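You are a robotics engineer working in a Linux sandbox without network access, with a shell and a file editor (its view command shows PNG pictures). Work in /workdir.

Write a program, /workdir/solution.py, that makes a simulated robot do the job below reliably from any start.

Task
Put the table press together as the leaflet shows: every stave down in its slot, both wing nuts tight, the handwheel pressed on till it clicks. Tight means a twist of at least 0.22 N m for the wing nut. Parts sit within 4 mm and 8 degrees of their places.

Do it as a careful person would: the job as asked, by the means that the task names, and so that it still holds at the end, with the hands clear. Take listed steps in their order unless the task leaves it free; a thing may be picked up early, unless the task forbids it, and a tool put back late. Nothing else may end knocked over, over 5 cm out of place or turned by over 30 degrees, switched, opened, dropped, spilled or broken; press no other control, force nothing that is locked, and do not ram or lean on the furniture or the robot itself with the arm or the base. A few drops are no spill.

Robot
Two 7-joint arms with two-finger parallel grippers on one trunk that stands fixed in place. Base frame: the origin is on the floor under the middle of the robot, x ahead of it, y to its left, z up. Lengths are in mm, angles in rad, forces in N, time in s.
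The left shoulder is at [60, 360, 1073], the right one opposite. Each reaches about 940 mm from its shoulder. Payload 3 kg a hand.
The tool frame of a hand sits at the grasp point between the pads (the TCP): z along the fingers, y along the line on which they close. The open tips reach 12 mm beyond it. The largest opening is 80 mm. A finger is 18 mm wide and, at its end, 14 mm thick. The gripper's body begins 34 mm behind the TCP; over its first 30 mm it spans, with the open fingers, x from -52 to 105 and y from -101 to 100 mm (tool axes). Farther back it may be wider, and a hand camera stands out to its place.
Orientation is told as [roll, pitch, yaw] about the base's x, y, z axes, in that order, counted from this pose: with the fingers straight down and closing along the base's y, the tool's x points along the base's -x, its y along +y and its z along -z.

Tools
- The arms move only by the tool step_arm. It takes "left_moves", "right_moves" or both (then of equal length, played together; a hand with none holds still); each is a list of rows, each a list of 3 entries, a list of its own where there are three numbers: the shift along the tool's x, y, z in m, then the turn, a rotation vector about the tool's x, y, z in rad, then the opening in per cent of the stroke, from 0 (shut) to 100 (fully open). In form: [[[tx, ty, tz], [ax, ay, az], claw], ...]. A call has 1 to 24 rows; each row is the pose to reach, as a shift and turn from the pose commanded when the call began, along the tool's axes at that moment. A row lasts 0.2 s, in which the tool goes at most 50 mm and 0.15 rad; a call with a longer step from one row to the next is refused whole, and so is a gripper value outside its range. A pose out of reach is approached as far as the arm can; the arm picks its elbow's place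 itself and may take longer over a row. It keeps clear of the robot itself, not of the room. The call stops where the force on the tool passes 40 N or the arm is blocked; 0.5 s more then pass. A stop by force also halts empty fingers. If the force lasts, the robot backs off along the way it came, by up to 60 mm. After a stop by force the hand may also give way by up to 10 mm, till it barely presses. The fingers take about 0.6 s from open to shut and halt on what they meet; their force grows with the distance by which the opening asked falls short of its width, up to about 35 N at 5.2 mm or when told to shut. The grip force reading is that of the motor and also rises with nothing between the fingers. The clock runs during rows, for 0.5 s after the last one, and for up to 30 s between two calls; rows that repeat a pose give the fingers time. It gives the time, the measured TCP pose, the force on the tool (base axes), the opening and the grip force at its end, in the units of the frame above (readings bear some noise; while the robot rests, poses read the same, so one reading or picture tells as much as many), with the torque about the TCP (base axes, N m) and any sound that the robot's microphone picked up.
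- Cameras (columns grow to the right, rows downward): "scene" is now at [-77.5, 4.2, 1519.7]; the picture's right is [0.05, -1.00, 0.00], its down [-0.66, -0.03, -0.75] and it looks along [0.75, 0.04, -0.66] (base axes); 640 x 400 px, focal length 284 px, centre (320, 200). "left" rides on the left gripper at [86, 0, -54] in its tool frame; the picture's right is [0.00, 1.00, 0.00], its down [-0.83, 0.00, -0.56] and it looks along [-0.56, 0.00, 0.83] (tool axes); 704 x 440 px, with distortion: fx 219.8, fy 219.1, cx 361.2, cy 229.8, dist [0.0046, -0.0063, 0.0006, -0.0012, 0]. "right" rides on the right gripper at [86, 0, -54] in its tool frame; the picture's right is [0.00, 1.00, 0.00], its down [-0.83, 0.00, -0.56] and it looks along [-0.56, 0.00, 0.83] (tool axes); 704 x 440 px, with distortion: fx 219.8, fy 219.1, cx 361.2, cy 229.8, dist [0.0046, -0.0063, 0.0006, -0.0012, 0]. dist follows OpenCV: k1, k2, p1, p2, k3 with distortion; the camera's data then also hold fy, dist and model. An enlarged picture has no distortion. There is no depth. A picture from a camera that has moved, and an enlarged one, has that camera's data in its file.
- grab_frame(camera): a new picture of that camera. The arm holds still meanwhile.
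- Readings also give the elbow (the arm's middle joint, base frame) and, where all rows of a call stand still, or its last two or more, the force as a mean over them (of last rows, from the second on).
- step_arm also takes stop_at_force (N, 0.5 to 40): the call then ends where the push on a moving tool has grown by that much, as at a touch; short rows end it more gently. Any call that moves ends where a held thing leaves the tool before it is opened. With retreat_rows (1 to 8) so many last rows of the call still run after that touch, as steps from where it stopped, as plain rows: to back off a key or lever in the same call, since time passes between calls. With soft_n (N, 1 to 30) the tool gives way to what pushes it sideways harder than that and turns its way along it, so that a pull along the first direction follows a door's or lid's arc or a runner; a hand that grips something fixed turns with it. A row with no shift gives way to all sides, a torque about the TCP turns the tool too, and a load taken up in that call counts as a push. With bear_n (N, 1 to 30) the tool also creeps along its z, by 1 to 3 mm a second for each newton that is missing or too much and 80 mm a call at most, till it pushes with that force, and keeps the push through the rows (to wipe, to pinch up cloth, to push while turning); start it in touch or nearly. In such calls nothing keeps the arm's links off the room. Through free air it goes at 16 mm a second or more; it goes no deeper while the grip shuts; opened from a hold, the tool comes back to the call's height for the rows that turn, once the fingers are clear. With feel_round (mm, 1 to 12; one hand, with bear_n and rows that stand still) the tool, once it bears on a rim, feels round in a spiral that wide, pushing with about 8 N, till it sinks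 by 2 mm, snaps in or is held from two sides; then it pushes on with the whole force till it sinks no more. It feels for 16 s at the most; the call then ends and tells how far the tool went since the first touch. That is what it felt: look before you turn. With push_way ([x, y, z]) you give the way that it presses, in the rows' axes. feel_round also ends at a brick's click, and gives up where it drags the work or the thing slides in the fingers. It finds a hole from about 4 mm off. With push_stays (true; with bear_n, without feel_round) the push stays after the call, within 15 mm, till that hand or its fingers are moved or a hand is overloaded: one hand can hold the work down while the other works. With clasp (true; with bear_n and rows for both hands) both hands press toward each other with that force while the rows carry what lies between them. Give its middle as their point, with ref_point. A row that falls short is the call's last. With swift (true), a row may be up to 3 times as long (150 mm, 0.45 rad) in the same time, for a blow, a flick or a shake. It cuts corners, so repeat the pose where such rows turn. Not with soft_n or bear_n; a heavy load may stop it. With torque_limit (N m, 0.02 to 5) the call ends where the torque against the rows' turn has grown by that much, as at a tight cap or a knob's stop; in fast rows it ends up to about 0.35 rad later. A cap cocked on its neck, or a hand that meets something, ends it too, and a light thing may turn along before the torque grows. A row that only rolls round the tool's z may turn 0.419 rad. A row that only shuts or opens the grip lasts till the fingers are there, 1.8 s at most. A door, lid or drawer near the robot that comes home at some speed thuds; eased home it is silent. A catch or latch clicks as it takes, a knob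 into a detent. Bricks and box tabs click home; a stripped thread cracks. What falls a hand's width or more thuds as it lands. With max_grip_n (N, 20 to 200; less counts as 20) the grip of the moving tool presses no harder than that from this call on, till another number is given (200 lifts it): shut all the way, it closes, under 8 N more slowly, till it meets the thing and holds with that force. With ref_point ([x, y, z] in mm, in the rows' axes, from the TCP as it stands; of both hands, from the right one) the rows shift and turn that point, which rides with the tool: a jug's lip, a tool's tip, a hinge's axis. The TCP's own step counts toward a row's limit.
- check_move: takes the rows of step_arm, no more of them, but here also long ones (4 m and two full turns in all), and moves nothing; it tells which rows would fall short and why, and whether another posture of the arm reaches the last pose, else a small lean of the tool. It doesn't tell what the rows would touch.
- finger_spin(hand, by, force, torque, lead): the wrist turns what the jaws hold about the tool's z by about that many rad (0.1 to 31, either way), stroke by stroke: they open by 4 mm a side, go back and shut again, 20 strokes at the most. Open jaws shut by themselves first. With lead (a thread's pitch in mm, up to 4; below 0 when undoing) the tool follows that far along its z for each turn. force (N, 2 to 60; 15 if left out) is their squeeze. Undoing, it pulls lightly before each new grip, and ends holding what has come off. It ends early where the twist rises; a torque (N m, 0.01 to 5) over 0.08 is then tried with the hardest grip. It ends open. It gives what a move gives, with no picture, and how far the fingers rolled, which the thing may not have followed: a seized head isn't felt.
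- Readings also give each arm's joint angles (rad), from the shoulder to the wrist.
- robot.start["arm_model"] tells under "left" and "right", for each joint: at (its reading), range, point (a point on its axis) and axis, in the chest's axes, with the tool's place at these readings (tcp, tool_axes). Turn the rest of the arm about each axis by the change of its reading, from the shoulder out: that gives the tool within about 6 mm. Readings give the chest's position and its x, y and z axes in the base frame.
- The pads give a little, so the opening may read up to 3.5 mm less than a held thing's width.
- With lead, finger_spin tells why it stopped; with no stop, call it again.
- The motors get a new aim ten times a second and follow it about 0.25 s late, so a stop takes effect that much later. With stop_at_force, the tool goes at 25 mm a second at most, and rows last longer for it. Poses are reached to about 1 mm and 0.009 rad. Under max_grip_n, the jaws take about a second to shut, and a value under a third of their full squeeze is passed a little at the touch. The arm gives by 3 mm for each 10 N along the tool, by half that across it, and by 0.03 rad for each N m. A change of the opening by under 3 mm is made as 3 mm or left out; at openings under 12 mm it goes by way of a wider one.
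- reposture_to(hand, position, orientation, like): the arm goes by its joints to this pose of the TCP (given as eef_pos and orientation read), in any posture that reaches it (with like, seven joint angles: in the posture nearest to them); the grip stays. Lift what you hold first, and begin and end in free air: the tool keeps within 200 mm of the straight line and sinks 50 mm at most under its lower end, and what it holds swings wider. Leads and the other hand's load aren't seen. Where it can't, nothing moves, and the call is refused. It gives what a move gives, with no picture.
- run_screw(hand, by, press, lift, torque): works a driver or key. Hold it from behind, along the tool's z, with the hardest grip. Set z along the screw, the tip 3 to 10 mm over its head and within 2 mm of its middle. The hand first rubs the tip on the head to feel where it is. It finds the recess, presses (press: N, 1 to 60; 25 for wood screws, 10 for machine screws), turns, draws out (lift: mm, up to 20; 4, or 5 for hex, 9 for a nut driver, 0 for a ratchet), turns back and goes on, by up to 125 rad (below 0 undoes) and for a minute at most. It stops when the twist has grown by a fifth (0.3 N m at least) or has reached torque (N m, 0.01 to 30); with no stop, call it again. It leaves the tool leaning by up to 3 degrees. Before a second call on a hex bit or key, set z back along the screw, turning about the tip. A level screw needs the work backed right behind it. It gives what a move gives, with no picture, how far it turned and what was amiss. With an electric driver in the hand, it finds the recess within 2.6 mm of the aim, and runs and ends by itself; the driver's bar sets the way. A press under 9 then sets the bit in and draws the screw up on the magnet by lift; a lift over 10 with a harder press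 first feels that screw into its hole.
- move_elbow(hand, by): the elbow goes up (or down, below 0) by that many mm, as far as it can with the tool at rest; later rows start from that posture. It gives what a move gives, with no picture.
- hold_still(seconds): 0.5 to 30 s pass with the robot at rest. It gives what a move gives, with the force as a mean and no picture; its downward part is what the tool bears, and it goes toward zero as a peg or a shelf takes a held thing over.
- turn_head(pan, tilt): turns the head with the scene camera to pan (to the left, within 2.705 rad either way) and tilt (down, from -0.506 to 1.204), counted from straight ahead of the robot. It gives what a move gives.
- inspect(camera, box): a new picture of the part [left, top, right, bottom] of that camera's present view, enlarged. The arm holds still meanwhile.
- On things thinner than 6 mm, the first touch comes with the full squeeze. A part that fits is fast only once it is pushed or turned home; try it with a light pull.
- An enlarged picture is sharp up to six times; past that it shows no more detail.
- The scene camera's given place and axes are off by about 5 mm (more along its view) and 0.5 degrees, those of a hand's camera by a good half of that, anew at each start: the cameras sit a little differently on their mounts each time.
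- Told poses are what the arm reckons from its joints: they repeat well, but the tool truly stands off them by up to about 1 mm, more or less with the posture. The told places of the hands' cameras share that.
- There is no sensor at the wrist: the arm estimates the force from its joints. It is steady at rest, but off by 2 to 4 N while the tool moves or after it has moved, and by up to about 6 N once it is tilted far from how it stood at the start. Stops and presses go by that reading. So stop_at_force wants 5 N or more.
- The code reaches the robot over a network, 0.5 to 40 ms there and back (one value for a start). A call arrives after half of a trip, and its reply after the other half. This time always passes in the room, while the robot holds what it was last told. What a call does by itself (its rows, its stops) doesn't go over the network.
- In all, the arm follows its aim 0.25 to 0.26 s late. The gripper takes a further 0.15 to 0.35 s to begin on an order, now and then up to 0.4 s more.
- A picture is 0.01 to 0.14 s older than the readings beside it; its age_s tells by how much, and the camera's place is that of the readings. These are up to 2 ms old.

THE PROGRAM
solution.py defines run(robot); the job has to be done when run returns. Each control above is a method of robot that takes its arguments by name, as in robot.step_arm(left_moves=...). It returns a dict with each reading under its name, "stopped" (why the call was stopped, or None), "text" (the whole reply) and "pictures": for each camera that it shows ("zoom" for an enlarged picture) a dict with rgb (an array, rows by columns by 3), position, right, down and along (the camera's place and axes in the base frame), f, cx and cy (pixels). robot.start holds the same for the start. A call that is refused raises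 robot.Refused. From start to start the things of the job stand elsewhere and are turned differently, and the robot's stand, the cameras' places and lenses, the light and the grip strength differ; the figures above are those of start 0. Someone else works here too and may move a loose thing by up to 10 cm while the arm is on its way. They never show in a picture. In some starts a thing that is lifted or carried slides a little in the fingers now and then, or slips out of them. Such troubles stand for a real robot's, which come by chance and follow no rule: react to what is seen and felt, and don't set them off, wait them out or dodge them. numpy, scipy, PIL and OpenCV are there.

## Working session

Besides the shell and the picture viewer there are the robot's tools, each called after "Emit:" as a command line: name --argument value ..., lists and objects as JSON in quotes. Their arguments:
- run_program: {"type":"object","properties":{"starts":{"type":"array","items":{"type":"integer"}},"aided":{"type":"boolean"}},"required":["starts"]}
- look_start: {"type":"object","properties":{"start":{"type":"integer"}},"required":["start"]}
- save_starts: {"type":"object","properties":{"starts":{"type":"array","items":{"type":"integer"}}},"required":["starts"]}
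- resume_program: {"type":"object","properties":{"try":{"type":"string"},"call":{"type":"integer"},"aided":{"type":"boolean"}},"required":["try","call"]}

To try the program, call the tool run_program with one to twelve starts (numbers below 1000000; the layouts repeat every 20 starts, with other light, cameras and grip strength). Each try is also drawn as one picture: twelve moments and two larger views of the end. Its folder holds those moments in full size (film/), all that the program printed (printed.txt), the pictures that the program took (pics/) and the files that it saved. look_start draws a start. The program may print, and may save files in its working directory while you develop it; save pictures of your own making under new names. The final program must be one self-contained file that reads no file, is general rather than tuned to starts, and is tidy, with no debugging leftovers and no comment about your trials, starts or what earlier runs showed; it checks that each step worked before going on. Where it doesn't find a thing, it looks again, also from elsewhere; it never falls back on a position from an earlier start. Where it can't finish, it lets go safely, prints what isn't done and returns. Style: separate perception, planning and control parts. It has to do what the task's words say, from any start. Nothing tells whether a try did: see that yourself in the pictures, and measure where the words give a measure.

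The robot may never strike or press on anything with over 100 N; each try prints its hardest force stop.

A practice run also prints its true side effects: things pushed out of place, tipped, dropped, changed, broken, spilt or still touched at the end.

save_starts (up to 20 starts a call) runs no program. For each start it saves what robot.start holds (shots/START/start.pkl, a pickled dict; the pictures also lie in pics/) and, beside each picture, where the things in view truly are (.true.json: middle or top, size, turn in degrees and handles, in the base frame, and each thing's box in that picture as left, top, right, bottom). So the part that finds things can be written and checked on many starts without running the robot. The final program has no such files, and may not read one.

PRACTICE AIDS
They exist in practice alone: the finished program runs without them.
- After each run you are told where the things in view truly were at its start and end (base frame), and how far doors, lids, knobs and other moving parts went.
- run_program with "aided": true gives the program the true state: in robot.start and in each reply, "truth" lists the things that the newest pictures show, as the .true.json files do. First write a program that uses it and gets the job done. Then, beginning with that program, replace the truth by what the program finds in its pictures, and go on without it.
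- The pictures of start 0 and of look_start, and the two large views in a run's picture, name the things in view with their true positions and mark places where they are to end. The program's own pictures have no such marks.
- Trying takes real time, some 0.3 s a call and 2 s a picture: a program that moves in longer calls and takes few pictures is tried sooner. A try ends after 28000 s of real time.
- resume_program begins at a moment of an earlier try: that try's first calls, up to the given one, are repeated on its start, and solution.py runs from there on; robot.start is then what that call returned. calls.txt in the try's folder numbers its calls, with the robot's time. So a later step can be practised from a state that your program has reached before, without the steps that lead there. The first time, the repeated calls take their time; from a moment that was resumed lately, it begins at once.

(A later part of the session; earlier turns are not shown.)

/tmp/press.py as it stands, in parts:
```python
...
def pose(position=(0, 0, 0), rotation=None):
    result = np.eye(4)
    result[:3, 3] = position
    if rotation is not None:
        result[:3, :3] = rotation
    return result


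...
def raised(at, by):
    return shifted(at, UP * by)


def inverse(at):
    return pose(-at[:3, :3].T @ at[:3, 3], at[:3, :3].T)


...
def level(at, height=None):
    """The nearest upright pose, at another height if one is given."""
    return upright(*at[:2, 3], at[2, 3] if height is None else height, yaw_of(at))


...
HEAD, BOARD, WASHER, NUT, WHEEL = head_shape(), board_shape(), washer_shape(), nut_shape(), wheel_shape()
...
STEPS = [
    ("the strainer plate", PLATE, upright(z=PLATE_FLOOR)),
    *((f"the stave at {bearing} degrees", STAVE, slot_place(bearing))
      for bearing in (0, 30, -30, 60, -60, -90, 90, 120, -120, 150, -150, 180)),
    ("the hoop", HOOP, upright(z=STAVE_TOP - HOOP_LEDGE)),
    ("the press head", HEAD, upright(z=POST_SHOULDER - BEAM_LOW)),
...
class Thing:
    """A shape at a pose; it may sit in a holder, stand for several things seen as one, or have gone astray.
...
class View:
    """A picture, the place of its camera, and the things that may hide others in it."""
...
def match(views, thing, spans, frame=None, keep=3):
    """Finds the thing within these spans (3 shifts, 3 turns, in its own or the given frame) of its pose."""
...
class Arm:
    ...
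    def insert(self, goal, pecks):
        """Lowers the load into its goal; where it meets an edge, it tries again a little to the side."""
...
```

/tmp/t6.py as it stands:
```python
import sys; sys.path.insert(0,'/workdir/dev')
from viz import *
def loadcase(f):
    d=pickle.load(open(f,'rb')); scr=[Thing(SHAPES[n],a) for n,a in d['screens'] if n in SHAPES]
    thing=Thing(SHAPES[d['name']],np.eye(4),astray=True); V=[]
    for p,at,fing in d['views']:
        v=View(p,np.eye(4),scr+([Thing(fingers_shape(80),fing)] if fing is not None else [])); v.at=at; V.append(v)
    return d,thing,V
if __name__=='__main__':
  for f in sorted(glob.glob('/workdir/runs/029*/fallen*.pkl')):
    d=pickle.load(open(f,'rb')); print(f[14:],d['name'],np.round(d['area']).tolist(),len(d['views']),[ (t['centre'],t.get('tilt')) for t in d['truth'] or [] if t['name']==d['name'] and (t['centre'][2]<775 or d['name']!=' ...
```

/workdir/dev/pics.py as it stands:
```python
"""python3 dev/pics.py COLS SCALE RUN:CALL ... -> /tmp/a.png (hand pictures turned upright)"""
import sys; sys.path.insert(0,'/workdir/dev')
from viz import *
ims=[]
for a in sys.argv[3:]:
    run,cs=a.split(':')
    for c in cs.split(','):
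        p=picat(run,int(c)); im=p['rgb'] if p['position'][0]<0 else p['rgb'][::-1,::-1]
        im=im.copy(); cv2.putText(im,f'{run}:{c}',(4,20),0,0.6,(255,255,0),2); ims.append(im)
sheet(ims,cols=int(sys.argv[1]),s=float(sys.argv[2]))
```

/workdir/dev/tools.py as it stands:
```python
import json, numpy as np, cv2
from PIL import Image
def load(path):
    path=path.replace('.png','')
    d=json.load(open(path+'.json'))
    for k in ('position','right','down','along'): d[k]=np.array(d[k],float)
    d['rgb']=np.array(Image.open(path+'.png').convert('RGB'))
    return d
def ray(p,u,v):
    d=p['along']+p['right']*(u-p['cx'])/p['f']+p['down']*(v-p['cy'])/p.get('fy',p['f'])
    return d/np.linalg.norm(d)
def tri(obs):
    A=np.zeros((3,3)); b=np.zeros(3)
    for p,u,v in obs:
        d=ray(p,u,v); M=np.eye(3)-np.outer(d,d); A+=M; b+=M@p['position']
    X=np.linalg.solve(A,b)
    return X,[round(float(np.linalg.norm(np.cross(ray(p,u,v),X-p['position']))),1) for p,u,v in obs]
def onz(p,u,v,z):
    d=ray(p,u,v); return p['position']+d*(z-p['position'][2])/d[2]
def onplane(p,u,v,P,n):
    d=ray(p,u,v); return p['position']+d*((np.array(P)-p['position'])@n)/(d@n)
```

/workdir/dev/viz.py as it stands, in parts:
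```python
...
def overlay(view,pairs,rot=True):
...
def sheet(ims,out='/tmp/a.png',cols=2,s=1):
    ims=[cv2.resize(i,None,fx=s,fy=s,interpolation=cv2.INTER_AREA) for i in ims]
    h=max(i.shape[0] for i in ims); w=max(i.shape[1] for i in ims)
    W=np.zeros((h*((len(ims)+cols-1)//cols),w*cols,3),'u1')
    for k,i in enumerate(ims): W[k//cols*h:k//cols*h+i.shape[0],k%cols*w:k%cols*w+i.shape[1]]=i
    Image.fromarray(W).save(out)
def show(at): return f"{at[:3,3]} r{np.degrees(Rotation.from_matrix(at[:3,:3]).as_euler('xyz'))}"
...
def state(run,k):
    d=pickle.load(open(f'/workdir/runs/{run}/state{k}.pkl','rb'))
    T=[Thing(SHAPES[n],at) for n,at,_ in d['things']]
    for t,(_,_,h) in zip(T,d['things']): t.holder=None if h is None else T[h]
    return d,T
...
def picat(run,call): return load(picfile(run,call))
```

View /tmp/a.png

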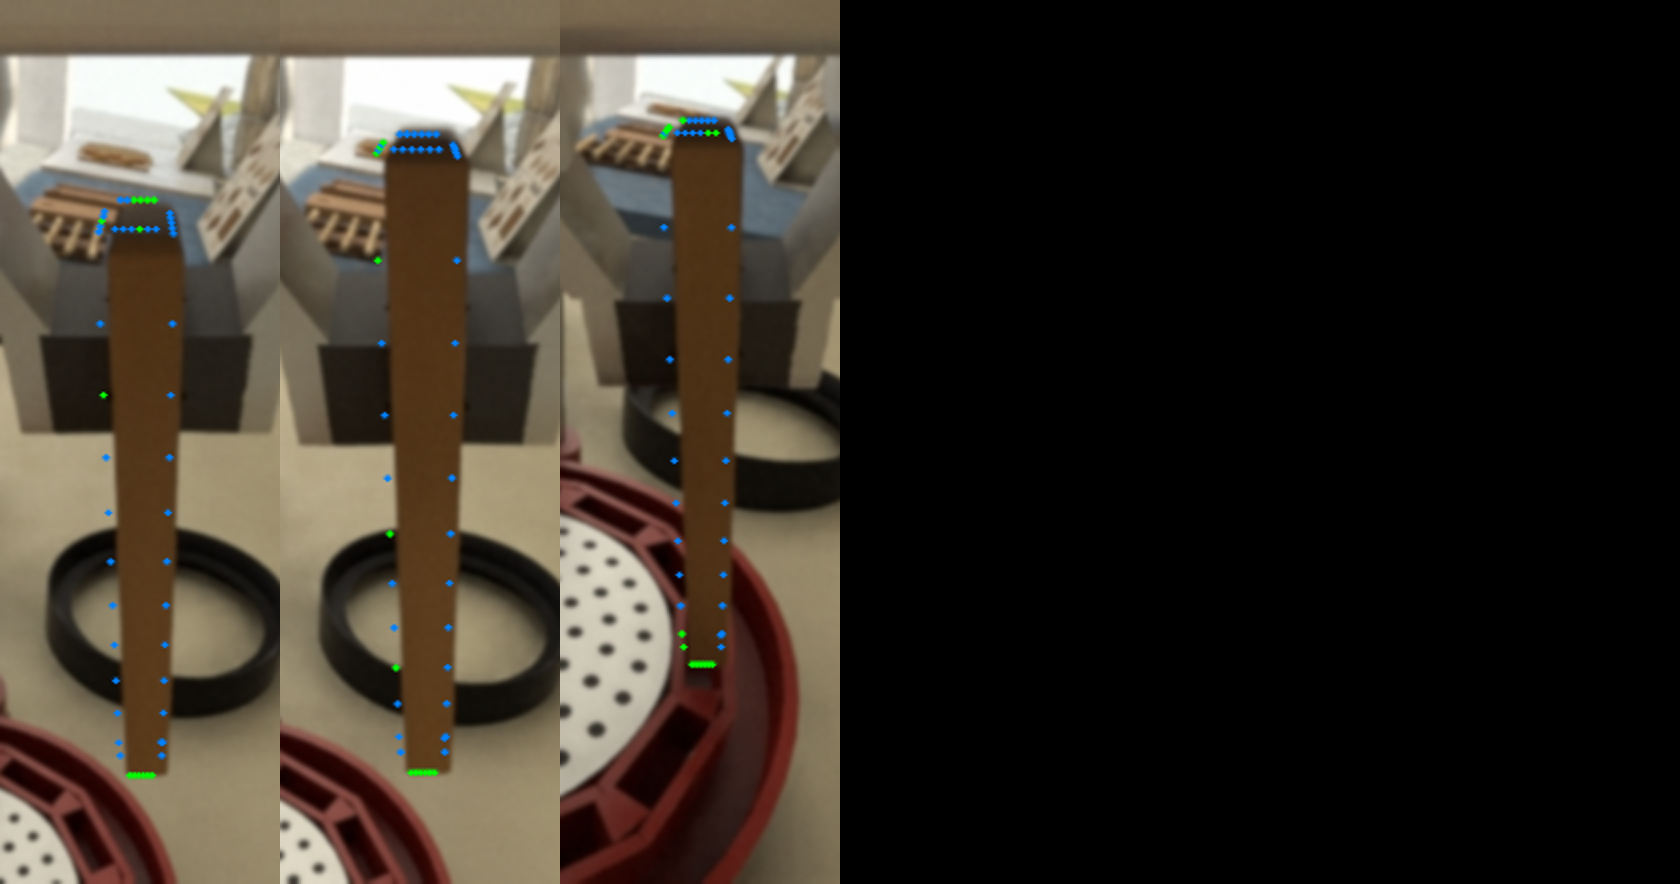

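```bash
cd /workdir; sed -n '/^\[7[2-9][0-9]\]/,/^\[84[0-9]\]/p' runs/037_start117/printed.txt | cut -c1-200 | head -50; python3 - <<'E'
import pickle,glob
for f in sorted(glob.glob('/workdir/runs/037_start117/fallen*.pkl'))[:20]:
    d=pickle.load(open(f,'rb')); print(f[-14:],d['area'],[(t['name'],t['centre'],t.get('tilt')) for t in d['truth'] or [] if 'wheel' in t['name']])
E
```

```text
[720]   twist_about 0.75 w=26.2
[721]   twist_about 0.80 w=26.9
[726]   see wing nut d[ 0.7 -0.2 -4.5]r[ -0.1   0.1 -30.9] s=0.91 n=93
[726] === 19 the handwheel clock=1169.9 real=1725
[726] plan left handwheel at [615.2 138.6] h26 tilt 10 lean 0 cost 8 1s
[729]   reposture left [-0.2 -0.6 -0.1  2.5 -0.1  1.2 -0.3] -> [-0.1  0.  -0.   2.   0.   1.2 -0.1] 
[733]   see handwheel d[-0.7 -0.7 -0.1]r[-0. -0. -0.] s=0.94 n=138
[735]   see handwheel d[ 0.2 -0.2 -0. ]r[-0.1 -0.   0. ] s=0.91 n=131
[737]   shut w= 25.3 F [-0.9  1.6 -1.3]
[741] STOP stopped in row 10 (left hand): the held thing left the tool; the comma thud F [-2.2  1.2 -0.5] p [ 720.    84.9 1069.1] w 0.0
[741] SETBACK the handwheel slipped out of the fingers
[749]   see rack d[ 0.2 -0.2  0.4]r[ 0.1 -0.1  0. ] s=0.83 n=189
[749]   see board d[-1.3 -1.  -0.2]r[0. 0. 0.] s=0.70 n=96
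[749]   reposture left [-0.2 -0.6 -0.1  2.5 -0.1  1.2 -0.2] -> [-0.1  0.  -0.1  2.   0.   1.2 -0.1] 
[758]   reposture right [-0.6 -0.6  0.2  2.5  0.1  1.2 -0.4] -> [-0.2  0.   0.1  2.  -0.   1.2 -0.1] 
[765]   fallen handwheel [598.6  51.9 740. ]r[ 0.   0.  30.1] s=0.29 n=563 views=4 19s 
[765]   find handwheel [613.2  50.9 740. ]r[ 0.   0.  44.4] s=0.48 n=138
[765]   reposture left [-0.  -0.6 -0.2  2.5 -0.1  1.2 -0.2] -> [-0.1  0.  -0.   2.   0.   1.2 -0.1] 
[774]   reposture right [-0.2 -0.6 -0.1  2.5 -0.   1.2 -0.3] -> [-0.1  0.   0.   2.  -0.   1.2 -0.1] 
[781]   fallen handwheel [601.1  51.  740. ]r[ 0.   0.  30.3] s=0.34 n=558 views=4 16s 
[781]   reposture left [-0.  -0.6 -0.2  2.5 -0.1  1.2 -0.2] -> [-0.1  0.  -0.1  2.   0.   1.2 -0.1] 
[790]   reposture right [-0.2 -0.6 -0.1  2.5 -0.   1.2 -0.3] -> [-0.1  0.   0.   2.   0.   1.2 -0.1] 
[797]   fallen handwheel [600.8  49.9 740. ]r[ 0.   0.  29.9] s=0.35 n=558 views=4 15s 
[797]   reposture right [-0.2 -0.6 -0.1  2.5 -0.   1.2 -0.3] -> [-0.2  0.   0.   2.   0.   1.2 -0.1] 
[806]   reposture left [-0.1 -0.6 -0.2  2.5 -0.1  1.2 -0.2] -> [-0.1  0.  -0.   2.  -0.   1.2 -0.1] 
[810]   find handwheel [600.6  52.9 740. ]r[ 0.   0.  43.2] s=0.41 n=137
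[818]   reposture right [-0.1 -0.6 -0.2  2.5 -0.1  1.2 -0.2] -> [-0.1  0.  -0.1  2.  -0.   1.2 -0.1] 
[825]   fallen handwheel [600.7  52.9 740. ]r[ 0.   0.  45.3] s=0.36 n=557 views=4 20s 
[825]   reposture left [-0.  -0.6 -0.2  2.5 -0.1  1.2 -0.2] -> [-0.1  0.  -0.1  2.   0.   1.2 -0.1] 
[834]   reposture right [-0.2 -0.6 -0.1  2.5 -0.   1.2 -0.3] -> [-0.1  0.   0.   1.9 -0.   1.2 -0.1] 
[841]   fallen handwheel [602.1  48.8 740. ]r[ 0.   0.  29.7] s=0.36 n=558 views=4 23s 
fallen1015.pkl [(np.float64(556.6461859282317), np.float64(646.6461859282317)), (np.float64(10.620044265301566), np.float64(100.62004426530157))] []
fallen1031.pkl [(np.float64(557.4763448888648), np.float64(647.4763448888648)), (np.float64(11.862557294423823), np.float64(101.86255729442382))] []
fallen1050.pkl [(np.float64(589.9386971086018), np.float64(849.9386971086018)), (np.float64(-45.08388887729956), np.float64(214.91611112270044))] []
fallen1066.pkl [(np.float64(568.1889026159965), np.float64(658.1889026159965)), (np.float64(5.8119806670536605), np.float64(95.81198066705366))] []
fallen1082.pkl [(np.float64(551.3662071934674), np.float64(641.3662071934674)), (np.float64(5.699496230445824), np.float64(95.69949623044582))] []
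fallen1110.pkl [(np.float64(555.6989915861907), np.float64(645.6989915861907)), (np.float64(10.129660189860076), np.float64(100.12966018986008))] []
fallen1126.pkl [(np.float64(556.3904436409526), np.float64(646.3904436409526)), (np.float64(8.130192653673845), np.float64(98.13019265367384))] []
/fallen449.pkl [(np.float64(756.2926417410758), np.float64(1016.2926417410758)), (np.float64(-346.4651983634117), np.float64(-86.46519836341167))] []
/fallen462.pkl [(np.float64(852.2144115540654), np.float64(892.2144115540654)), (np.float64(-224.84277202890758), np.float64(-184.84277202890758))] []
/fallen765.pkl [(np.float64(589.9386971086018), np.float64(849.9386971086018)), (np.float64(-45.08388887729956), np.float64(214.91611112270044))] []
/fallen781.pkl [(np.float64(568.1567890671178), np.float64(658.1567890671178)), (np.float64(5.870391917306478), np.float64(95.87039191730648))] []
/fallen797.pkl [(np.float64(551.7645251953953), np.float64(641.7645251953953)), (np.float64(4.71353471855727), np.float64(94.71353471855727))] []
/fallen825.pkl [(np.float64(555.5808768233685), np.float64(645.5808768233685)), (np.float64(7.860662596509961), np.float64(97.86066259650997))] []
/fallen841.pkl [(np.float64(557.3418699112098), np.float64(647.3418699112098)), (np.float64(11.721281994223517), np.float64(101.72128199422352))] []
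/fallen860.pkl [(np.float64(589.9386971086018), np.float64(849.9386971086018)), (np.float64(-45.08388887729956), np.float64(214.91611112270044))] []
/fallen876.pkl [(np.float64(568.1692284187933), np.float64(658.1692284187933)), (np.float64(5.838455690299213), np.float64(95.83845569029921))] []
/fallen892.pkl [(np.float64(551.7568725962299), np.float64(641.7568725962299)), (np.float64(4.872881765218175), np.float64(94.87288176521818))] []
/fallen920.pkl [(np.float64(555.8002112311023), np.float64(645.8002112311023)), (np.float64(7.992279840590513), np.float64(97.99227984059051))] []
/fallen936.pkl [(np.float64(551.2552020415794), np.float64(641.2552020415794)), (np.float64(5.941746132261841), np.float64(95.94174613226184))] []
/fallen955.pkl [(np.float64(589.9386971086018), np.float64(849.9386971086018)), (np.float64(-45.08388887729956), np.float64(214.91611112270044))] []
```

View /workdir/runs/037_start117/film.png

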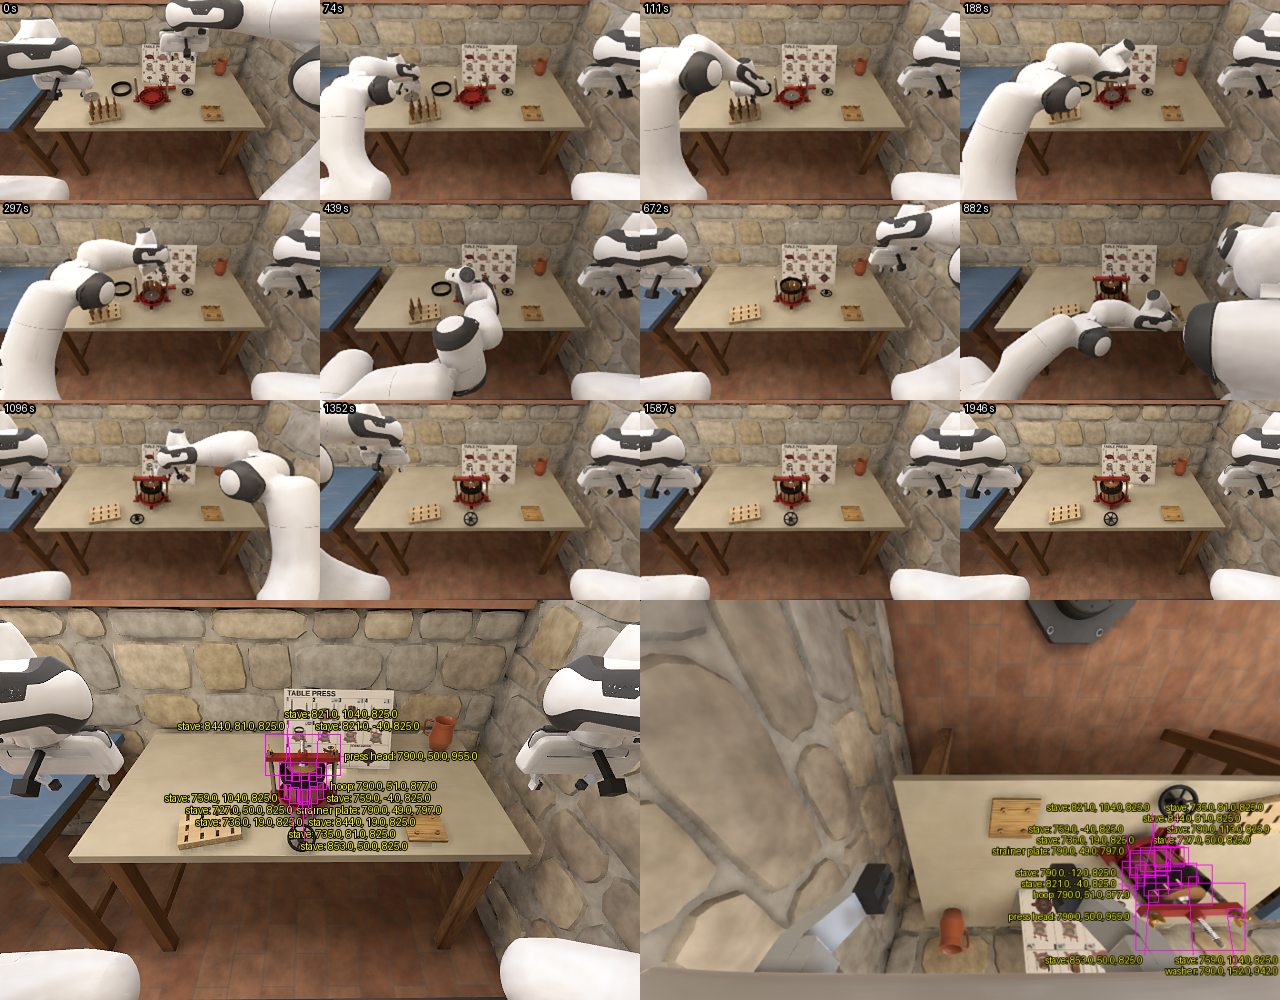

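```bash
cd /workdir; python3 - <<'E'
import sys; sys.path.insert(0,'/workdir/dev')
from viz import *
d=pickle.load(open('/workdir/runs/037_start117/fallen781.pkl','rb'))
ims=[(p['rgb'] if p['position'][0]<0 else p['rgb'][::-1,::-1]) for p,_,_ in d['views']]
sheet(ims,cols=2,s=1)
E
```

```text
(no output)
```

View /tmp/a.png

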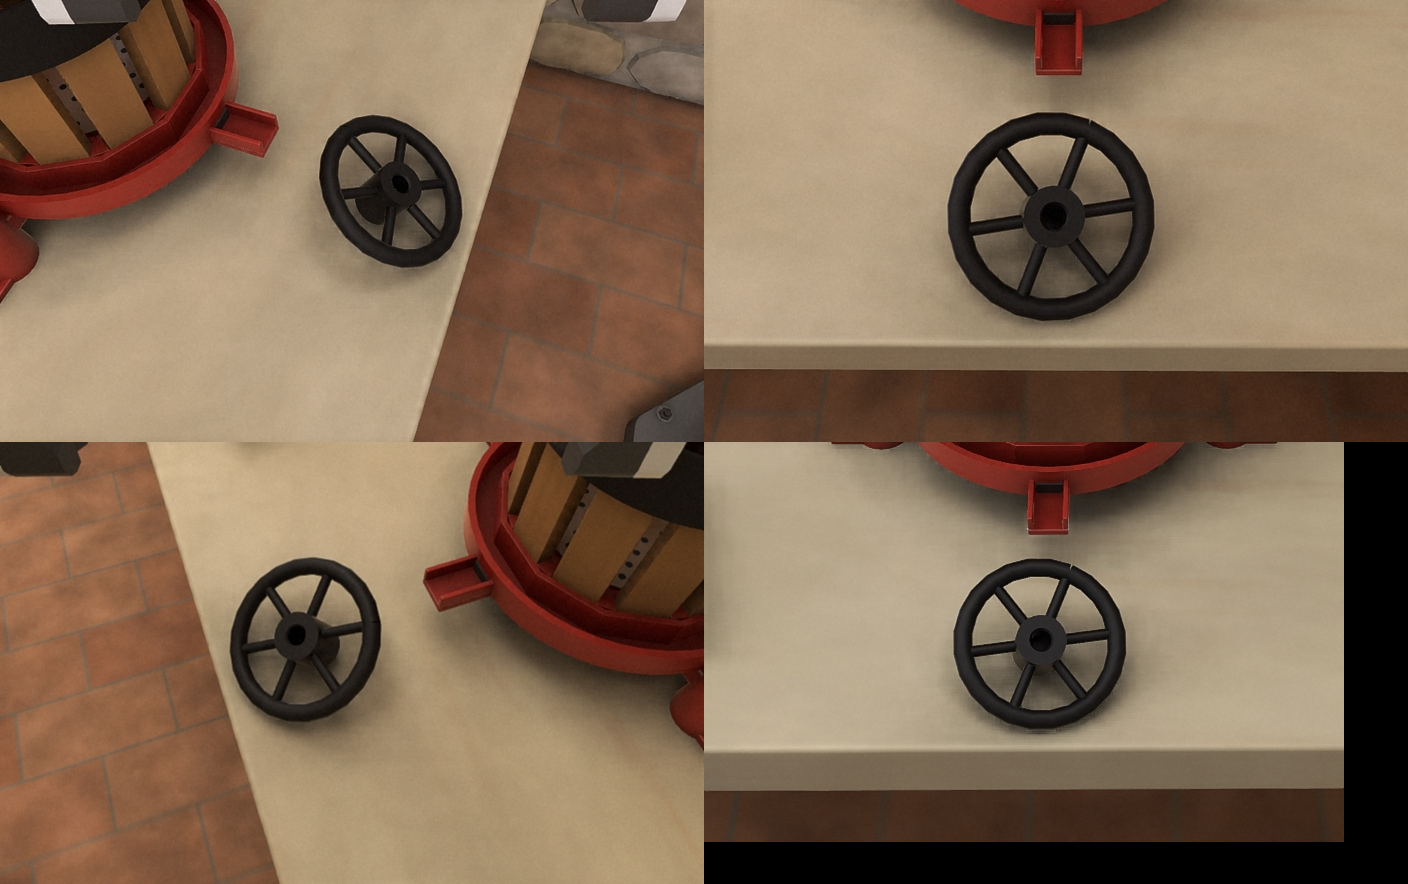

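```bash
cd /workdir; sed -n '/^\[6[3-9][0-9]\]/,$p' runs/037_start114/printed.txt | grep -v reposture | cut -c1-200 | head -80;  python3 dev/pics.py 3 0.7 037_start114:655,658,669,700,722,724
```

```text
[630]   sink True [ 0.1 -0.  10.3]
[634]   sink True [ 0.1  1.1 10.5]
[638]   sink False [ 1.  -1.2 -4.4]
[644]   see washer d[-1.7 -1.8 -0.1]r[-0.  -0.1  0. ] s=0.96 n=46
[644] === 17 the left wing nut clock=963.7 real=1750
[644] plan right wing nut at [ 755.1 -286.8] h15 tilt 25 lean 0 cost 19 0s
[647]   see board d[ 0.3 -0.5 -0.3]r[-0.  0.  0.] s=0.81 n=291
[649]   see board d[0.4 0.8 0.4]r[-0.  -0.   0.3] s=0.82 n=253
[651]   shut w= 17.3 F [ 2.5  0.3 -0.6]
[656]   held wing nut d[ 0.6 -1.   0.1]r[-0.3  0.1 -0. ] s=0.85 n=81 
[659]   held wing nut d[ 0.  -0.1  0.3]r[-0.4  0.   0.4] s=0.85 n=77 
[659]   see base d[ 0.5 -0.4  0.1]r[ 0.  0. -0.] s=0.63 n=15
[662]   sink True [0.1 0.1 4.8]
[663] STOP stopped in row 2 (right hand): it sank and bears again, or is held fro  F [2.4 1.8 0.2] p [790.3 100.4 966.4] w 17.3
[669]   see wing nut d[0.  0.2 0.2]r[-0.1  0.1  0.2] s=0.49 n=104
[669] SETBACK the wing nut isn't seen in its place
[676]   see rack d[-0.   1.3  0.6]r[ 0.1 -0.1  0.2] s=0.84 n=181
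[676]   see board d[-2.2 -0.5 -0.3]r[-0.   0.   0.1] s=0.69 n=196
[676]   see handwheel d[ 0.6 -0.2  0. ]r[ 0.   0.  -0.1] s=0.90 n=134
[692]   fallen wing nut [790.9 130.4 748.6]r[90.  17.  -1.3] s=0.36 n=266 views=4 79s 
[692]   find wing nut [ 917.2 -221.8  754.3]r[124.  -0.  90.] s=0.47 n=85
[705]   fallen wing nut [ 922.  -255.2  754.2]r[ 124.    0. -104.] s=0.63 n=435 views=4 22s 
[718]   fallen wing nut [ 918.2 -248.1  754.2]r[124.    0.  -75.2] s=0.68 n=430 views=4 14s 
[718] === 17 the left wing nut clock=1093.5 real=1975
[718] plan right wing nut at [ 918.2 -248.1] h9 tilt 97 lean 0 cost 26 RELAY w46 [615.2  78.  748. ]r[90.  0. -0.] 1s
[722]   see wing nut d[ 0.3 -0.2  0. ]r[ 0.  -0.7  0.5] s=0.83 n=114
[724]   see wing nut d[-0.2 -0.2 -0.1]r[-0.  -0.2  0.1] s=0.87 n=112
[726]   shut w= 0.0 F [ 2.3  1.1 -1.9]
[727] SETBACK the fingers missed the wing nut
[734]   see rack d[-0.   1.1  0.6]r[ 0.1 -0.1  0.2] s=0.84 n=181
[734]   see board d[-2.1 -0.7 -0.2]r[-0.   0.   0.5] s=0.69 n=196
[747]   fallen wing nut [ 917.5 -253.7  754.2]r[ 124.     0.  -119.2] s=0.47 n=408 views=4 53s 
[760]   fallen wing nut [ 930.5 -230.7  748.6]r[ 90.   17.  -59.9] s=0.69 n=383 views=4 12s 
[760]   see handwheel d[ 0.6 -0.2  0. ]r[ 0.   0.  -0.1] s=0.90 n=134
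[760] === 17 the left wing nut clock=1185.9 real=2094
[760] plan right wing nut at [ 930.5 -230.7] h-11 tilt 47 lean 0 cost 21 DRAG w0 [ 905.5 -274.   748.6]r[ 90.   17.  -59.9] 2s
[765]   see wing nut d[8.7 2.6 0.7]r[-0.9  2.9 -0. ] s=0.75 n=107
[765] === 17 the left wing nut clock=1212.0 real=2108
[765] plan right wing nut at [ 934.4 -238.9] h39 tilt 54 lean 0 cost 16 DRAG w0 [ 934.4 -188.9  748.6]r[ 90.   17.  -56.9] 3s
[768]   see wing nut d[-0.1 -0.  -0.1]r[-0.1  0.2  0. ] s=0.68 n=112
[770]   see wing nut d[0.5 0.1 2.1]r[-1.5  5.  -0.1] s=0.62 n=102
[775] SETBACK the right hand finds no free way
[783]   see rack d[-0.1  1.3  0.6]r[ 0.1 -0.1  0.2] s=0.84 n=181
[783]   see board d[-2.2 -0.6 -0.2]r[-0.   0.   0.3] s=0.68 n=196
[783]   see handwheel d[ 0.6 -0.1  0. ]r[ 0.   0.  -0.1] s=0.90 n=134
[796]   fallen wing nut [ 867.1 -222.8  740. ]r[  0.    0.  120.2] s=0.42 n=392 views=4 58s 
[796]   find wing nut [ 917.2 -221.8  754.3]r[124.   -0.   89.9] s=0.50 n=85
[809]   fallen wing nut [ 900.7 -240.3  748.6]r[ 90.  -17.  -44.9] s=0.62 n=434 views=4 15s 
[813] SETBACK the right hand can't get a view
[819]   fallen wing nut [ 903.6 -231.7  754.2]r[124.    0.   90.2] s=0.68 n=258 views=3 10s 
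[819] === 17 the left wing nut clock=1321.9 real=2280
[819] plan right wing nut at [ 903.6 -231.7] h14 tilt 169 lean 0 cost 19 DRAG w0 [ 853.6 -231.7  754.2]r[124.    0.   90.2] 107s
[823] SETBACK the right hand finds no free way
[830]   see rack d[-0.1  1.2  0.6]r[ 0.1 -0.1  0.2] s=0.82 n=181
[830]   see board d[-2.2 -0.7 -0.2]r[-0.   0.   0.3] s=0.69 n=196
[843]   fallen wing nut [ 908.7 -272.6  748.6]r[ 90.  -17.  179.4] s=0.46 n=357 views=4 57s 
[856]   fallen wing nut [ 907.9 -253.5  753.7]r[133.1  -7.5 103.1] s=0.74 n=321 views=4 13s 
[856]   see handwheel d[ 0.5 -0.2  0. ]r[ 0.   0.  -0.1] s=0.89 n=134
[856] === 17 the left wing nut clock=1418.0 real=2512
[856] plan right wing nut at [ 907.9 -253.5] h6 tilt 165 lean 0 cost 18 DRAG w0 [ 857.9 -253.5  753.7]r[133.1  -7.5 103.1] 2s
[861]   see wing nut d[0.1 0.  0. ]r[ 0.   0.2 -0.2] s=0.75 n=88
[863]   see wing nut d[0. 0. 0.]r[0. 0. 0.] s=0.00 n=0
[874]   see rack d[-0.   1.3  0.6]r[ 0.1 -0.1  0.2] s=0.83 n=181
[874]   see board d[-1.9 -0.8 -0.2]r[-0.   0.1  0.3] s=0.70 n=196
[874]   see handwheel d[ 0.6 -0.2  0. ]r[ 0.   0.  -0.1] s=0.91 n=134
[887]   fallen wing nut [ 824.3 -130.3  754.1]r[117.5  -4.4  56.2] s=0.48 n=330 views=4 61s 
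[887] SETBACK the right hand can't get a view
[887] SETBACK the right hand can't get a view
[894]   fallen wing nut [ 839.1 -134.2  752.8]r[128.7 -10.5 -52. ] s=0.60 n=203 views=2 9s 
[894] === 17 the left wing nut clock=1512.3 real=2636
[894] plan right wing nut at [ 839.1 -134.2] h-18 tilt 104 lean 0 cost 20 DRAG w0 [ 839.1 -234.2  752.8]r[128.7 -10.5 -52. ] 3s
[898]   see wing nut d[-5.7 -1.9 -4.2]r[ 0.4  1.8 -1.5] s=0.61 n=96
[898] === 17 the left wing nut clock=1529.6 real=2649
[898] plan right wing nut at [ 839.  -126.8] h-17 tilt 91 lean 0 cost 26 DRAG w0 [ 839.  -176.8  752.9]r[128.7 -10.5 -49.6] 2s
[902]   see wing nut d[ 0.1 -0.2 -0.1]r[ 0.1  0.3 -0.2] s=0.76 n=74
[904]   see wing nut d[ 0.1 -0.2 -0.2]r[ 0.1  0.3 -0.2] s=0.91 n=11
[917]   see rack d[0.  1.2 0.6]r[ 0.1 -0.1  0.2] s=0.82 n=181
[917]   see board d[-2.2 -0.6 -0.2]r[-0.   0.   0.2] s=0.68 n=196
[917]   see handwheel d[ 0.4 -0.3  0. ]r[ 0.   0.  -0.1] s=0.89 n=134
[933]   fallen wing nut [ 922.4 -217.7  754.2]r[124.    0.   87.8] s=0.43 n=346 views=4 57s 
```

View /tmp/a.png

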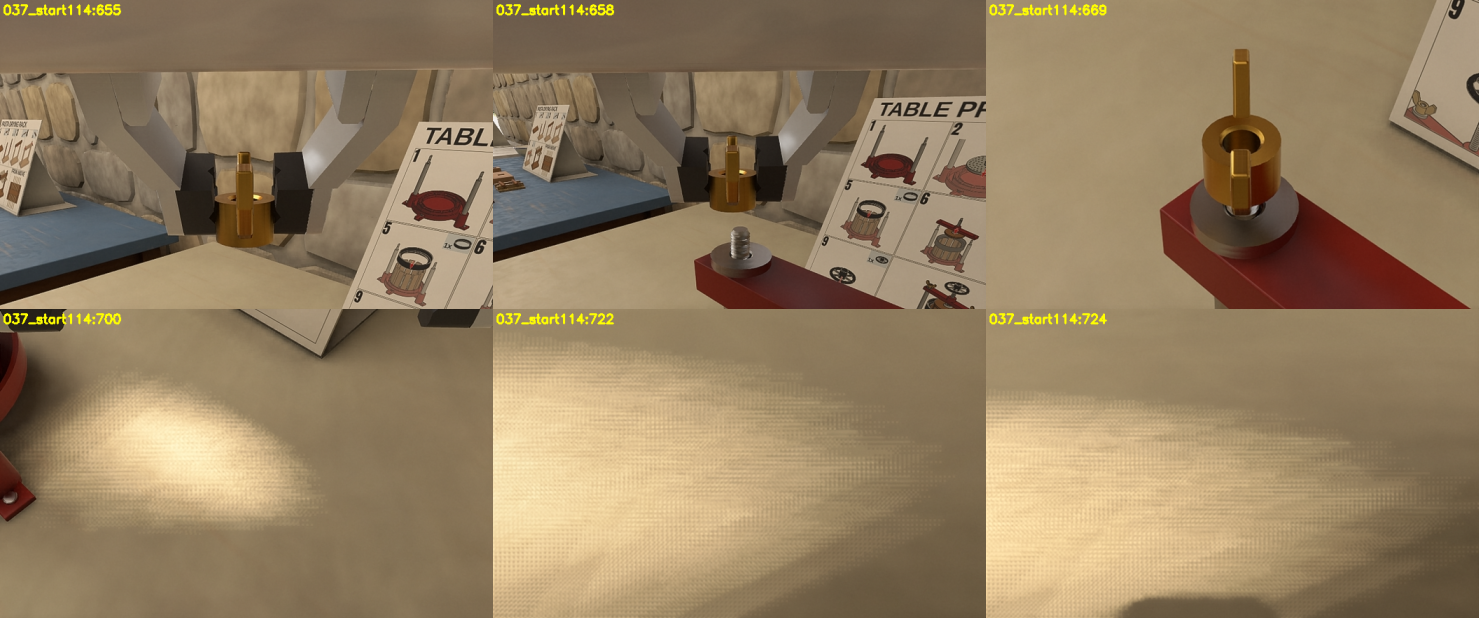

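```bash
cd /workdir; cat /tmp/f2.py; cat > /tmp/n1.py <<'E'
import sys; sys.path.insert(0,'/workdir/dev')
from viz import *
run='037_start114'
d,T=state(run,17)
base=T[0]; nut=[t for t in T if t.shape is NUT][0]
H=pickle.load(open(f'/workdir/runs/{run}/held.pkl','rb')); h=H[-1]
seat=base.at@STEPS[17][2]
nut.at=pose(seat[:3,3],level(h['found'])[:3,:3]); nut.holder=None; nut.astray=True
p=picat(run,669); v=View(p,d['arms']['right'][0],T)
ims=[]
for by in (3.5,7,0,10):
    m=match([v],Thing(NUT,raised(nut.at,by),includes=(nut,)),(1.2,1.2,7,0.02,0.02,1.6))
    print(by,show(inverse(nut.at)@m.at),m.support,m.count); ims.append(overlay(v,[(nut,m.at)]))
sheet(ims,cols=2)
E
python3 /tmp/n1.py; grep -h "see wing nut" runs/037_start11[12356]/printed.txt | head -30
```

```text
import sys; sys.path.insert(0,'/tmp')
from t6 import *
for f in sys.argv[1:]:
    d,thing,V=loadcase(f); t0=time.time(); m=find_fallen(thing,V,d['area'],d['likely']); c=carry(m.at,thing.shape.centre)
    T=[t for t in d['truth'] or [] if t['name']==d['name']]; t=min(T,key=lambda t:np.linalg.norm(t['centre']-c)) if T else None
    print(f[5:],show(m.at),f's={m.support:.2f} {time.time()-t0:.0f}s',t and (t['centre']-c,t['tilt']),flush=True)
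3.5 [0.02 0.17 3.75] r[-0.08  0.07 -0.12] 0.48028344451566907 104
7 [ 0.02 -1.18  4.47] r[ 0.31  0.1  -5.39] 0.4893484708727547 95
0 [-0.04  0.22  0.03] r[-0.2   0.   -0.44] 0.4936552325312167 102
10 [-0.04  0.23  9.74] r[ 0.1   0.01 -0.49] 0.4493952006837406 103
[523]   see wing nut d[-0.3 -0.9  3.1]r[ 0.4  0.1 -0.4] s=0.88 n=110
[544]   see wing nut d[-0.2  0.1 -4.2]r[ -0.    0.1 -12.9] s=0.90 n=99
[565]   see wing nut d[-0.6 -0.  -4.1]r[ -0.5   0.1 -32.2] s=0.91 n=96
[592]   see wing nut d[-0.8  0.   1.5]r[-0.1 -0.2 -0.7] s=0.84 n=111
[610]   see wing nut d[-0.9 -0.3 -6. ]r[  0.3  -0.2 -17.2] s=0.88 n=91
[630]   see wing nut d[-0.9 -0.5 -3.7]r[  0.3  -0.2 -30.1] s=0.89 n=104
[544]   see wing nut d[ 0.3 -0.5  4.6]r[-0.1  0.1 -0.6] s=0.93 n=104
[565]   see wing nut d[ 0.1 -0.  -3.6]r[-0.   0.1 -7.9] s=0.90 n=89
[584]   see wing nut d[-0.5 -0.2 -3.5]r[ -0.3   0.2 -26.9] s=0.91 n=88
[611]   see wing nut d[-0.2 -0.2  4.4]r[-0.1 -0.1  0.2] s=0.94 n=108
[629]   see wing nut d[-0.2  0.  -2.7]r[ -0.1   0.2 -11.2] s=0.90 n=96
[649]   see wing nut d[-0.2  0.2 -3.1]r[  0.4  -0.3 -31.5] s=0.91 n=106
[565]   see wing nut d[0.3 0.6 5.3]r[-0.3 -0.2 -0.2] s=0.89 n=104
[586]   see wing nut d[ 0.1  0.  -3.7]r[  0.    0.1 -12.5] s=0.88 n=88
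[606]   see wing nut d[-0.3 -0.  -3.9]r[ -0.1   0.  -25. ] s=0.91 n=87
[633]   see wing nut d[ 0.3 -0.1  4.5]r[0.1 0.  2.7] s=0.94 n=111
[651]   see wing nut d[ 0.3  0.  -2.6]r[ -0.1   0.1 -17.6] s=0.92 n=97
[669]   see wing nut d[ 0.3  0.2 -2. ]r[  0.    0.1 -18.7] s=0.92 n=98
[540]   see wing nut d[ 0.2 -0.   3.8]r[-0.3 -0.1  0.3] s=0.93 n=109
[558]   see wing nut d[-0.1  0.2 -3.7]r[ -0.   -0.1 -17.7] s=0.92 n=96
[577]   see wing nut d[ 0.   0.1 -3.6]r[ -0.1   0.1 -22.4] s=0.86 n=97
[605]   see wing nut d[-0.7 -0.   3.2]r[-0.2 -0.1  0.6] s=0.82 n=111
[624]   see wing nut d[-0.5  0.8 -1.6]r[ 0.   0.  -8.2] s=0.86 n=91
[645]   see wing nut d[-1.6  0.  -2.7]r[  0.   -0.1 -28.6] s=0.92 n=87
[642]   see wing nut d[-0.1  0.5  4.8]r[-0.4 -0.  -0.1] s=0.88 n=101
[664]   see wing nut d[-0.1  0.2 -3. ]r[  0.   -0.2 -12.1] s=0.90 n=95
[683]   see wing nut d[-0.1 -0.  -3.4]r[  0.2   0.  -24.9] s=0.84 n=96
[711]   see wing nut d[-0.5  0.8  4. ]r[-0.3 -0.1 -0.6] s=0.96 n=110
[729]   see wing nut d[ 0.   0.6 -3.9]r[ -0.1  -0.1 -10.9] s=0.92 n=87
[751]   see wing nut d[-0.4  0.7 -3.9]r[  0.2  -0.3 -36. ] s=0.88 n=87
```

View /tmp/a.png

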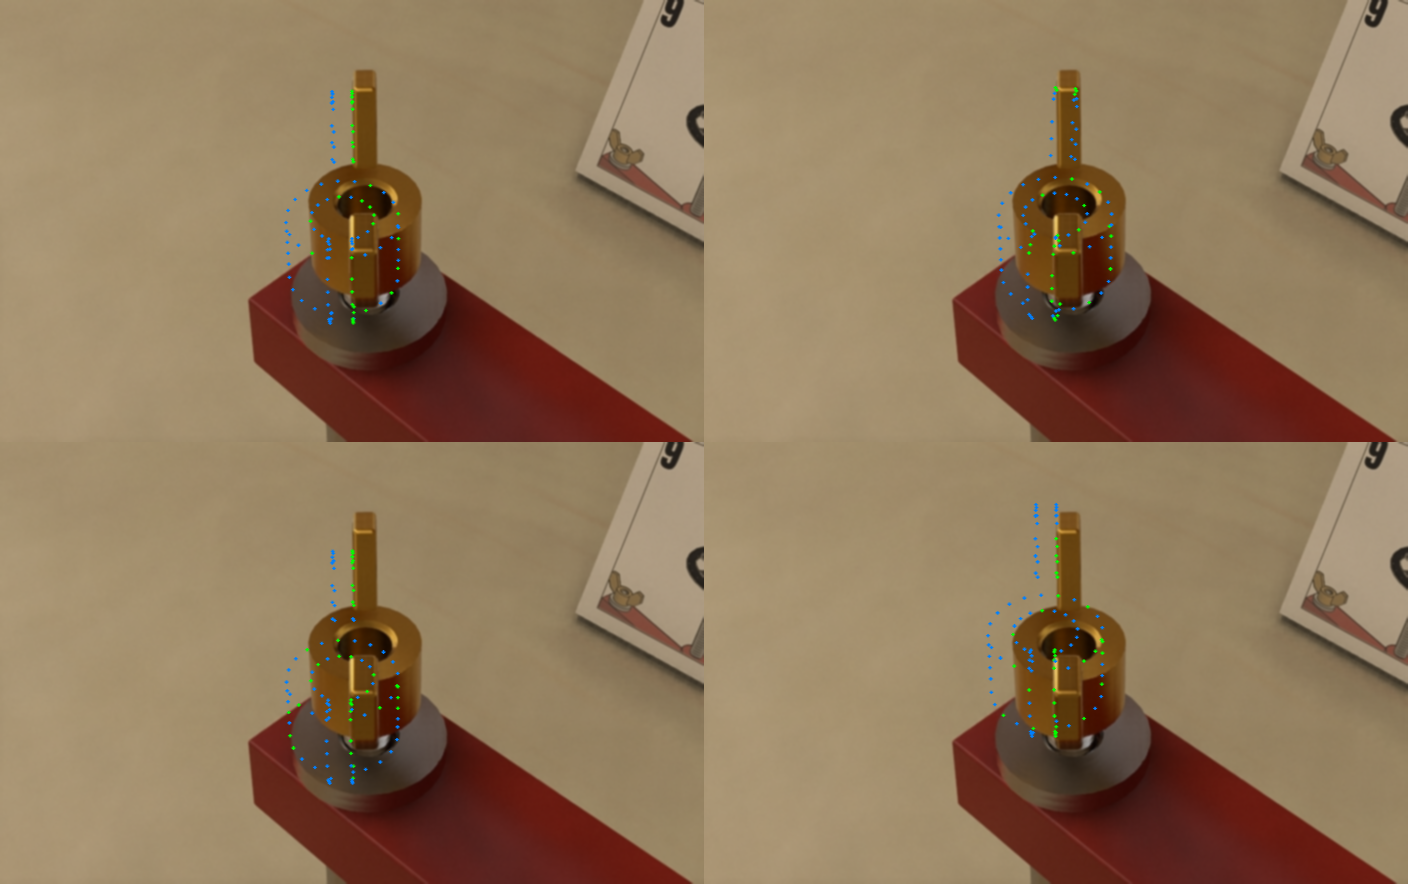

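```bash
cd /workdir; grep -E "calib|see base|see washer|see press head|see hoop|plan .*(washer|nut)" runs/037_start114/printed.txt | cut -c1-150; grep -h calib runs/037_start1*/printed.txt | cut -c1-150
```

```text
[17] calib [791.7  -1.7 739.6]r[-0.1 -0.1  0.3] [-1.2  1.4 -6. ]r[0.1 0.  0.3]
[17]   see base d[0.  0.  0.1]r[-0. -0.  0.] s=0.98 n=392
[17]   see base d[ 0.1  0.  -0.1]r[-0.  -0.1 -0. ] s=0.96 n=403
[17]   see base d[-0.   0.   0.1]r[-0. -0. -0.] s=0.99 n=390
[22]   see press head d[ 2.2 -1.4 -0.3]r[-0.  0.  1.] s=0.92 n=156
[35] calib [789.7   0.2 739.1]r[ 0.  -0.1 -0. ] [ 1.3  0.7 -0. ]r[-0.2 -0.1  0. ]
[35]   see base d[-0. -0.  0.]r[-0. -0. -0.] s=0.98 n=400
[35]   see base d[ 0.   0.  -0.1]r[0. 0. 0.] s=0.96 n=403
[35]   see base d[-0.  0.  0.]r[ 0. -0. -0.] s=0.99 n=391
[39]   see hoop d[-2.3  0.8 -0.2]r[ 0.  0. -0.] s=0.66 n=137
[52]   see hoop d[0.5 0.6 0. ]r[-0.   0.1 -0. ] s=0.79 n=119
[52]   see press head d[-0.  -1.4  0.1]r[ 0.   0.  -0.4] s=0.85 n=151
[68]   see base d[ 0.  -0.4  0.2]r[ 0.  0. -0.] s=0.98 n=196
[92]   see base d[ 0.3 -0.2 -0.1]r[ 0.  0. -0.] s=0.95 n=274
[120]   see base d[ 1.7 -0.2 -0. ]r[0.1 0.  0. ] s=0.79 n=221
[148]   see base d[ 0.2 -0.5 -0. ]r[0. 0. 0.] s=0.91 n=155
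[177]   see base d[ 2.  -0.8 -0.2]r[0.1 0.  0.1] s=0.85 n=223
[206]   see base d[ 0.2 -0.7  0.6]r[ 0. -0. -0.] s=0.91 n=188
[238]   see base d[ 1.7 -0.9  0.5]r[0.  0.1 0.2] s=0.71 n=231
[262]   see base d[-0.1  0.1  0.1]r[-0.  0. -0.] s=0.40 n=216
[290]   see base d[ 1.8 -1.   0.4]r[ 0.   0.1 -0.1] s=0.51 n=203
[338]   see base d[-0.3 -0.6 -0. ]r[ 0.  0. -0.] s=0.86 n=168
[364]   see base d[ 0.4 -0.1 -0.1]r[0. 0. 0.] s=0.89 n=155
[389]   see base d[-0.  -0.3  0.2]r[ 0. -0.  0.] s=0.79 n=126
[413]   see base d[-0.1  0.1  0.1]r[ 0. -0. -0.] s=0.84 n=128
[437]   see base d[ 0.3 -0.1  0.1]r[ 0.  0. -0.] s=0.84 n=100
[449]   see hoop d[ 0.9 -0.1 -1. ]r[0.  0.1 0. ] s=0.89 n=129
[451]   see hoop d[ 0.  -0.8 -0.2]r[-0. -0.  0.] s=0.99 n=117
[461]   see base d[ 0.2 -0.1  0.1]r[0. 0. 0.] s=0.76 n=177
[470]   see hoop d[ 1.  -0.7 -0.6]r[ 0.1 -0.1 -0. ] s=0.88 n=129
[476]   see press head d[ 3.5 -3.4  0.1]r[-0.1 -0.  -0.2] s=0.92 n=157
[479]   see press head d[-0.5 -0.7 -0.2]r[-0.1 -0.  -0. ] s=0.94 n=156
[481]   see press head d[ 0.1  0.5 -0.1]r[-0.1 -0.  -0. ] s=0.96 n=155
[491]   see base d[ 0.4 -0.4  0.1]r[ 0.  0. -0.] s=0.34 n=132
[528]   see press head d[ 3.  -2.2 -0.2]r[-0.4  0.3  0. ] s=0.88 n=143
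[528] plan right washer at [ 683.1 -289.1] h15 tilt 25 lean 0 cost 29 1s
[543]   see base d[ 0.5 -0.3  0.2]r[ 0.  0. -0.] s=0.53 n=17
[571]   see base d[ 0.8 -0.6  0.2]r[ 0.1  0.1 -0.1] s=0.55 n=17
[599]   see base d[ 1.  -0.7  0.3]r[ 0.1  0.1 -0.1] s=0.49 n=17
[612]   see washer d[-0.2 -3.6  0.3]r[-0.1 -0.1  0. ] s=0.86 n=56
[612] plan right washer at [ 688.8 -354. ] h12 tilt 0 lean 0 cost 21 1s
[627]   see base d[-0.2  0.1  0. ]r[-0. -0.  0.] s=0.29 n=137
[644]   see washer d[-1.7 -1.8 -0.1]r[-0.  -0.1  0. ] s=0.96 n=46
[644] plan right wing nut at [ 755.1 -286.8] h15 tilt 25 lean 0 cost 19 0s
[659]   see base d[ 0.5 -0.4  0.1]r[ 0.  0. -0.] s=0.63 n=15
[718] plan right wing nut at [ 918.2 -248.1] h9 tilt 97 lean 0 cost 26 RELAY w46 [615.2  78.  748. ]r[90.  0. -0.] 1s
[760] plan right wing nut at [ 930.5 -230.7] h-11 tilt 47 lean 0 cost 21 DRAG w0 [ 905.5 -274.   748.6]r[ 90.   17.  -59.9] 2s
[765] plan right wing nut at [ 934.4 -238.9] h39 tilt 54 lean 0 cost 16 DRAG w0 [ 934.4 -188.9  748.6]r[ 90.   17.  -56.9] 3s
[819] plan right wing nut at [ 903.6 -231.7] h14 tilt 169 lean 0 cost 19 DRAG w0 [ 853.6 -231.7  754.2]r[124.    0.   90.2] 107s
[856] plan right wing nut at [ 907.9 -253.5] h6 tilt 165 lean 0 cost 18 DRAG w0 [ 857.9 -253.5  753.7]r[133.1  -7.5 103.1] 2s
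[894] plan right wing nut at [ 839.1 -134.2] h-18 tilt 104 lean 0 cost 20 DRAG w0 [ 839.1 -234.2  752.8]r[128.7 -10.5 -52. ] 3s
[898] plan right wing nut at [ 839.  -126.8] h-17 tilt 91 lean 0 cost 26 DRAG w0 [ 839.  -176.8  752.9]r[128.7 -10.5 -49.6] 2s
[17] calib [789.4 -51.4 740.3]r[-0.   0.  -0.1] [ 0.3 -2.6  0.8]r[ 0.  -0.1 -0.1]
[35] calib [789.6 -49.6 739.5]r[-0.   0.  -0.1] [ 0.9 -4.5 -0.1]r[ 0.2  0.  -0.2]
[32] calib [790.6  -0.2 739.8]r[-0.   0.  -0.2] [-1.2 -3.2  1.4]r[-0.   0.1  0. ]
[50] calib [789.9   0.2 739. ]r[0.  0.  0.1] [ 1.2 -1.1  5.2]r[-0.1  0.1  0.1]
[17] calib [790.6 -48.7 740.3]r[ 0.1 -0.1  0.1] [-3.1  1.5 10.7]r[-0.1 -0.3  0. ]
[35] calib [790.6 -49.4 739.3]r[-0.  -0.   0.1] [-0.5 -0.3  2.6]r[0.1 0.1 0. ]
[17] calib [791.7  -1.7 739.6]r[-0.1 -0.1  0.3] [-1.2  1.4 -6. ]r[0.1 0.  0.3]
[35] calib [789.7   0.2 739.1]r[ 0.  -0.1 -0. ] [ 1.3  0.7 -0. ]r[-0.2 -0.1  0. ]
[17] calib [790.2 100.  740.9]r[ 0.1 -0.  -0. ] [ 0.7 -1.   3.9]r[ 0.1  0.1 -0. ]
[35] calib [789.3  99.5 739.5]r[-0. -0.  0.] [-0.9  0.8  0.7]r[ 0.1  0.1 -0.1]
[17] calib [ 788.8 -100.2  739.7]r[0.  0.1 0.1] [ 0.  -0.6 -0.2]r[-0.  -0.   0.1]
[35] calib [789.4 -99.6 739.2]r[-0.  -0.   0.1] [-1.  -1.2  3.6]r[0.2 0.1 0.1]
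[17] calib [790.2  48.8 740. ]r[-0.   0.  -0.2] [-1.1  0.9  1.7]r[-0.1 -0.   0.1]
[35] calib [789.9  48.9 740. ]r[-0.1 -0.1  0.1] [-2.  -2.5 -6.6]r[ 0.1 -0.1  0.1]
[17] calib [ 791.4 -101.5  740.5]r[-0.  -0.1 -0.3] [-0.2 -2.9  0.8]r[ 0.3 -0.2  0.1]
[35] calib [ 789.4 -101.1  740.3]r[-0.  -0.  -0.1] [-2.9 -0.   1.7]r[-0.3 -0.1  0. ]
[17] calib [791.1 -99.3 741. ]r[ 0.  -0.1  0.1] [-0.6 -0.8 -2.5]r[-0.  -0.3 -0.2]
[35] calib [790.5 -99.3 739.2]r[ 0.  -0.   0.1] [0.8 0.3 1.8]r[ 0.   0.1 -0. ]
[17] calib [791.4  50.  740.7]r[ 0.  -0.1  0.1] [-1.9  0.6  2.9]r[ 0.2 -0.2  0. ]
[35] calib [790.3  49.9 739.5]r[-0.  -0.1  0.1] [1.5 0.2 0. ]r[ 0.3  0.2 -0.1]
```

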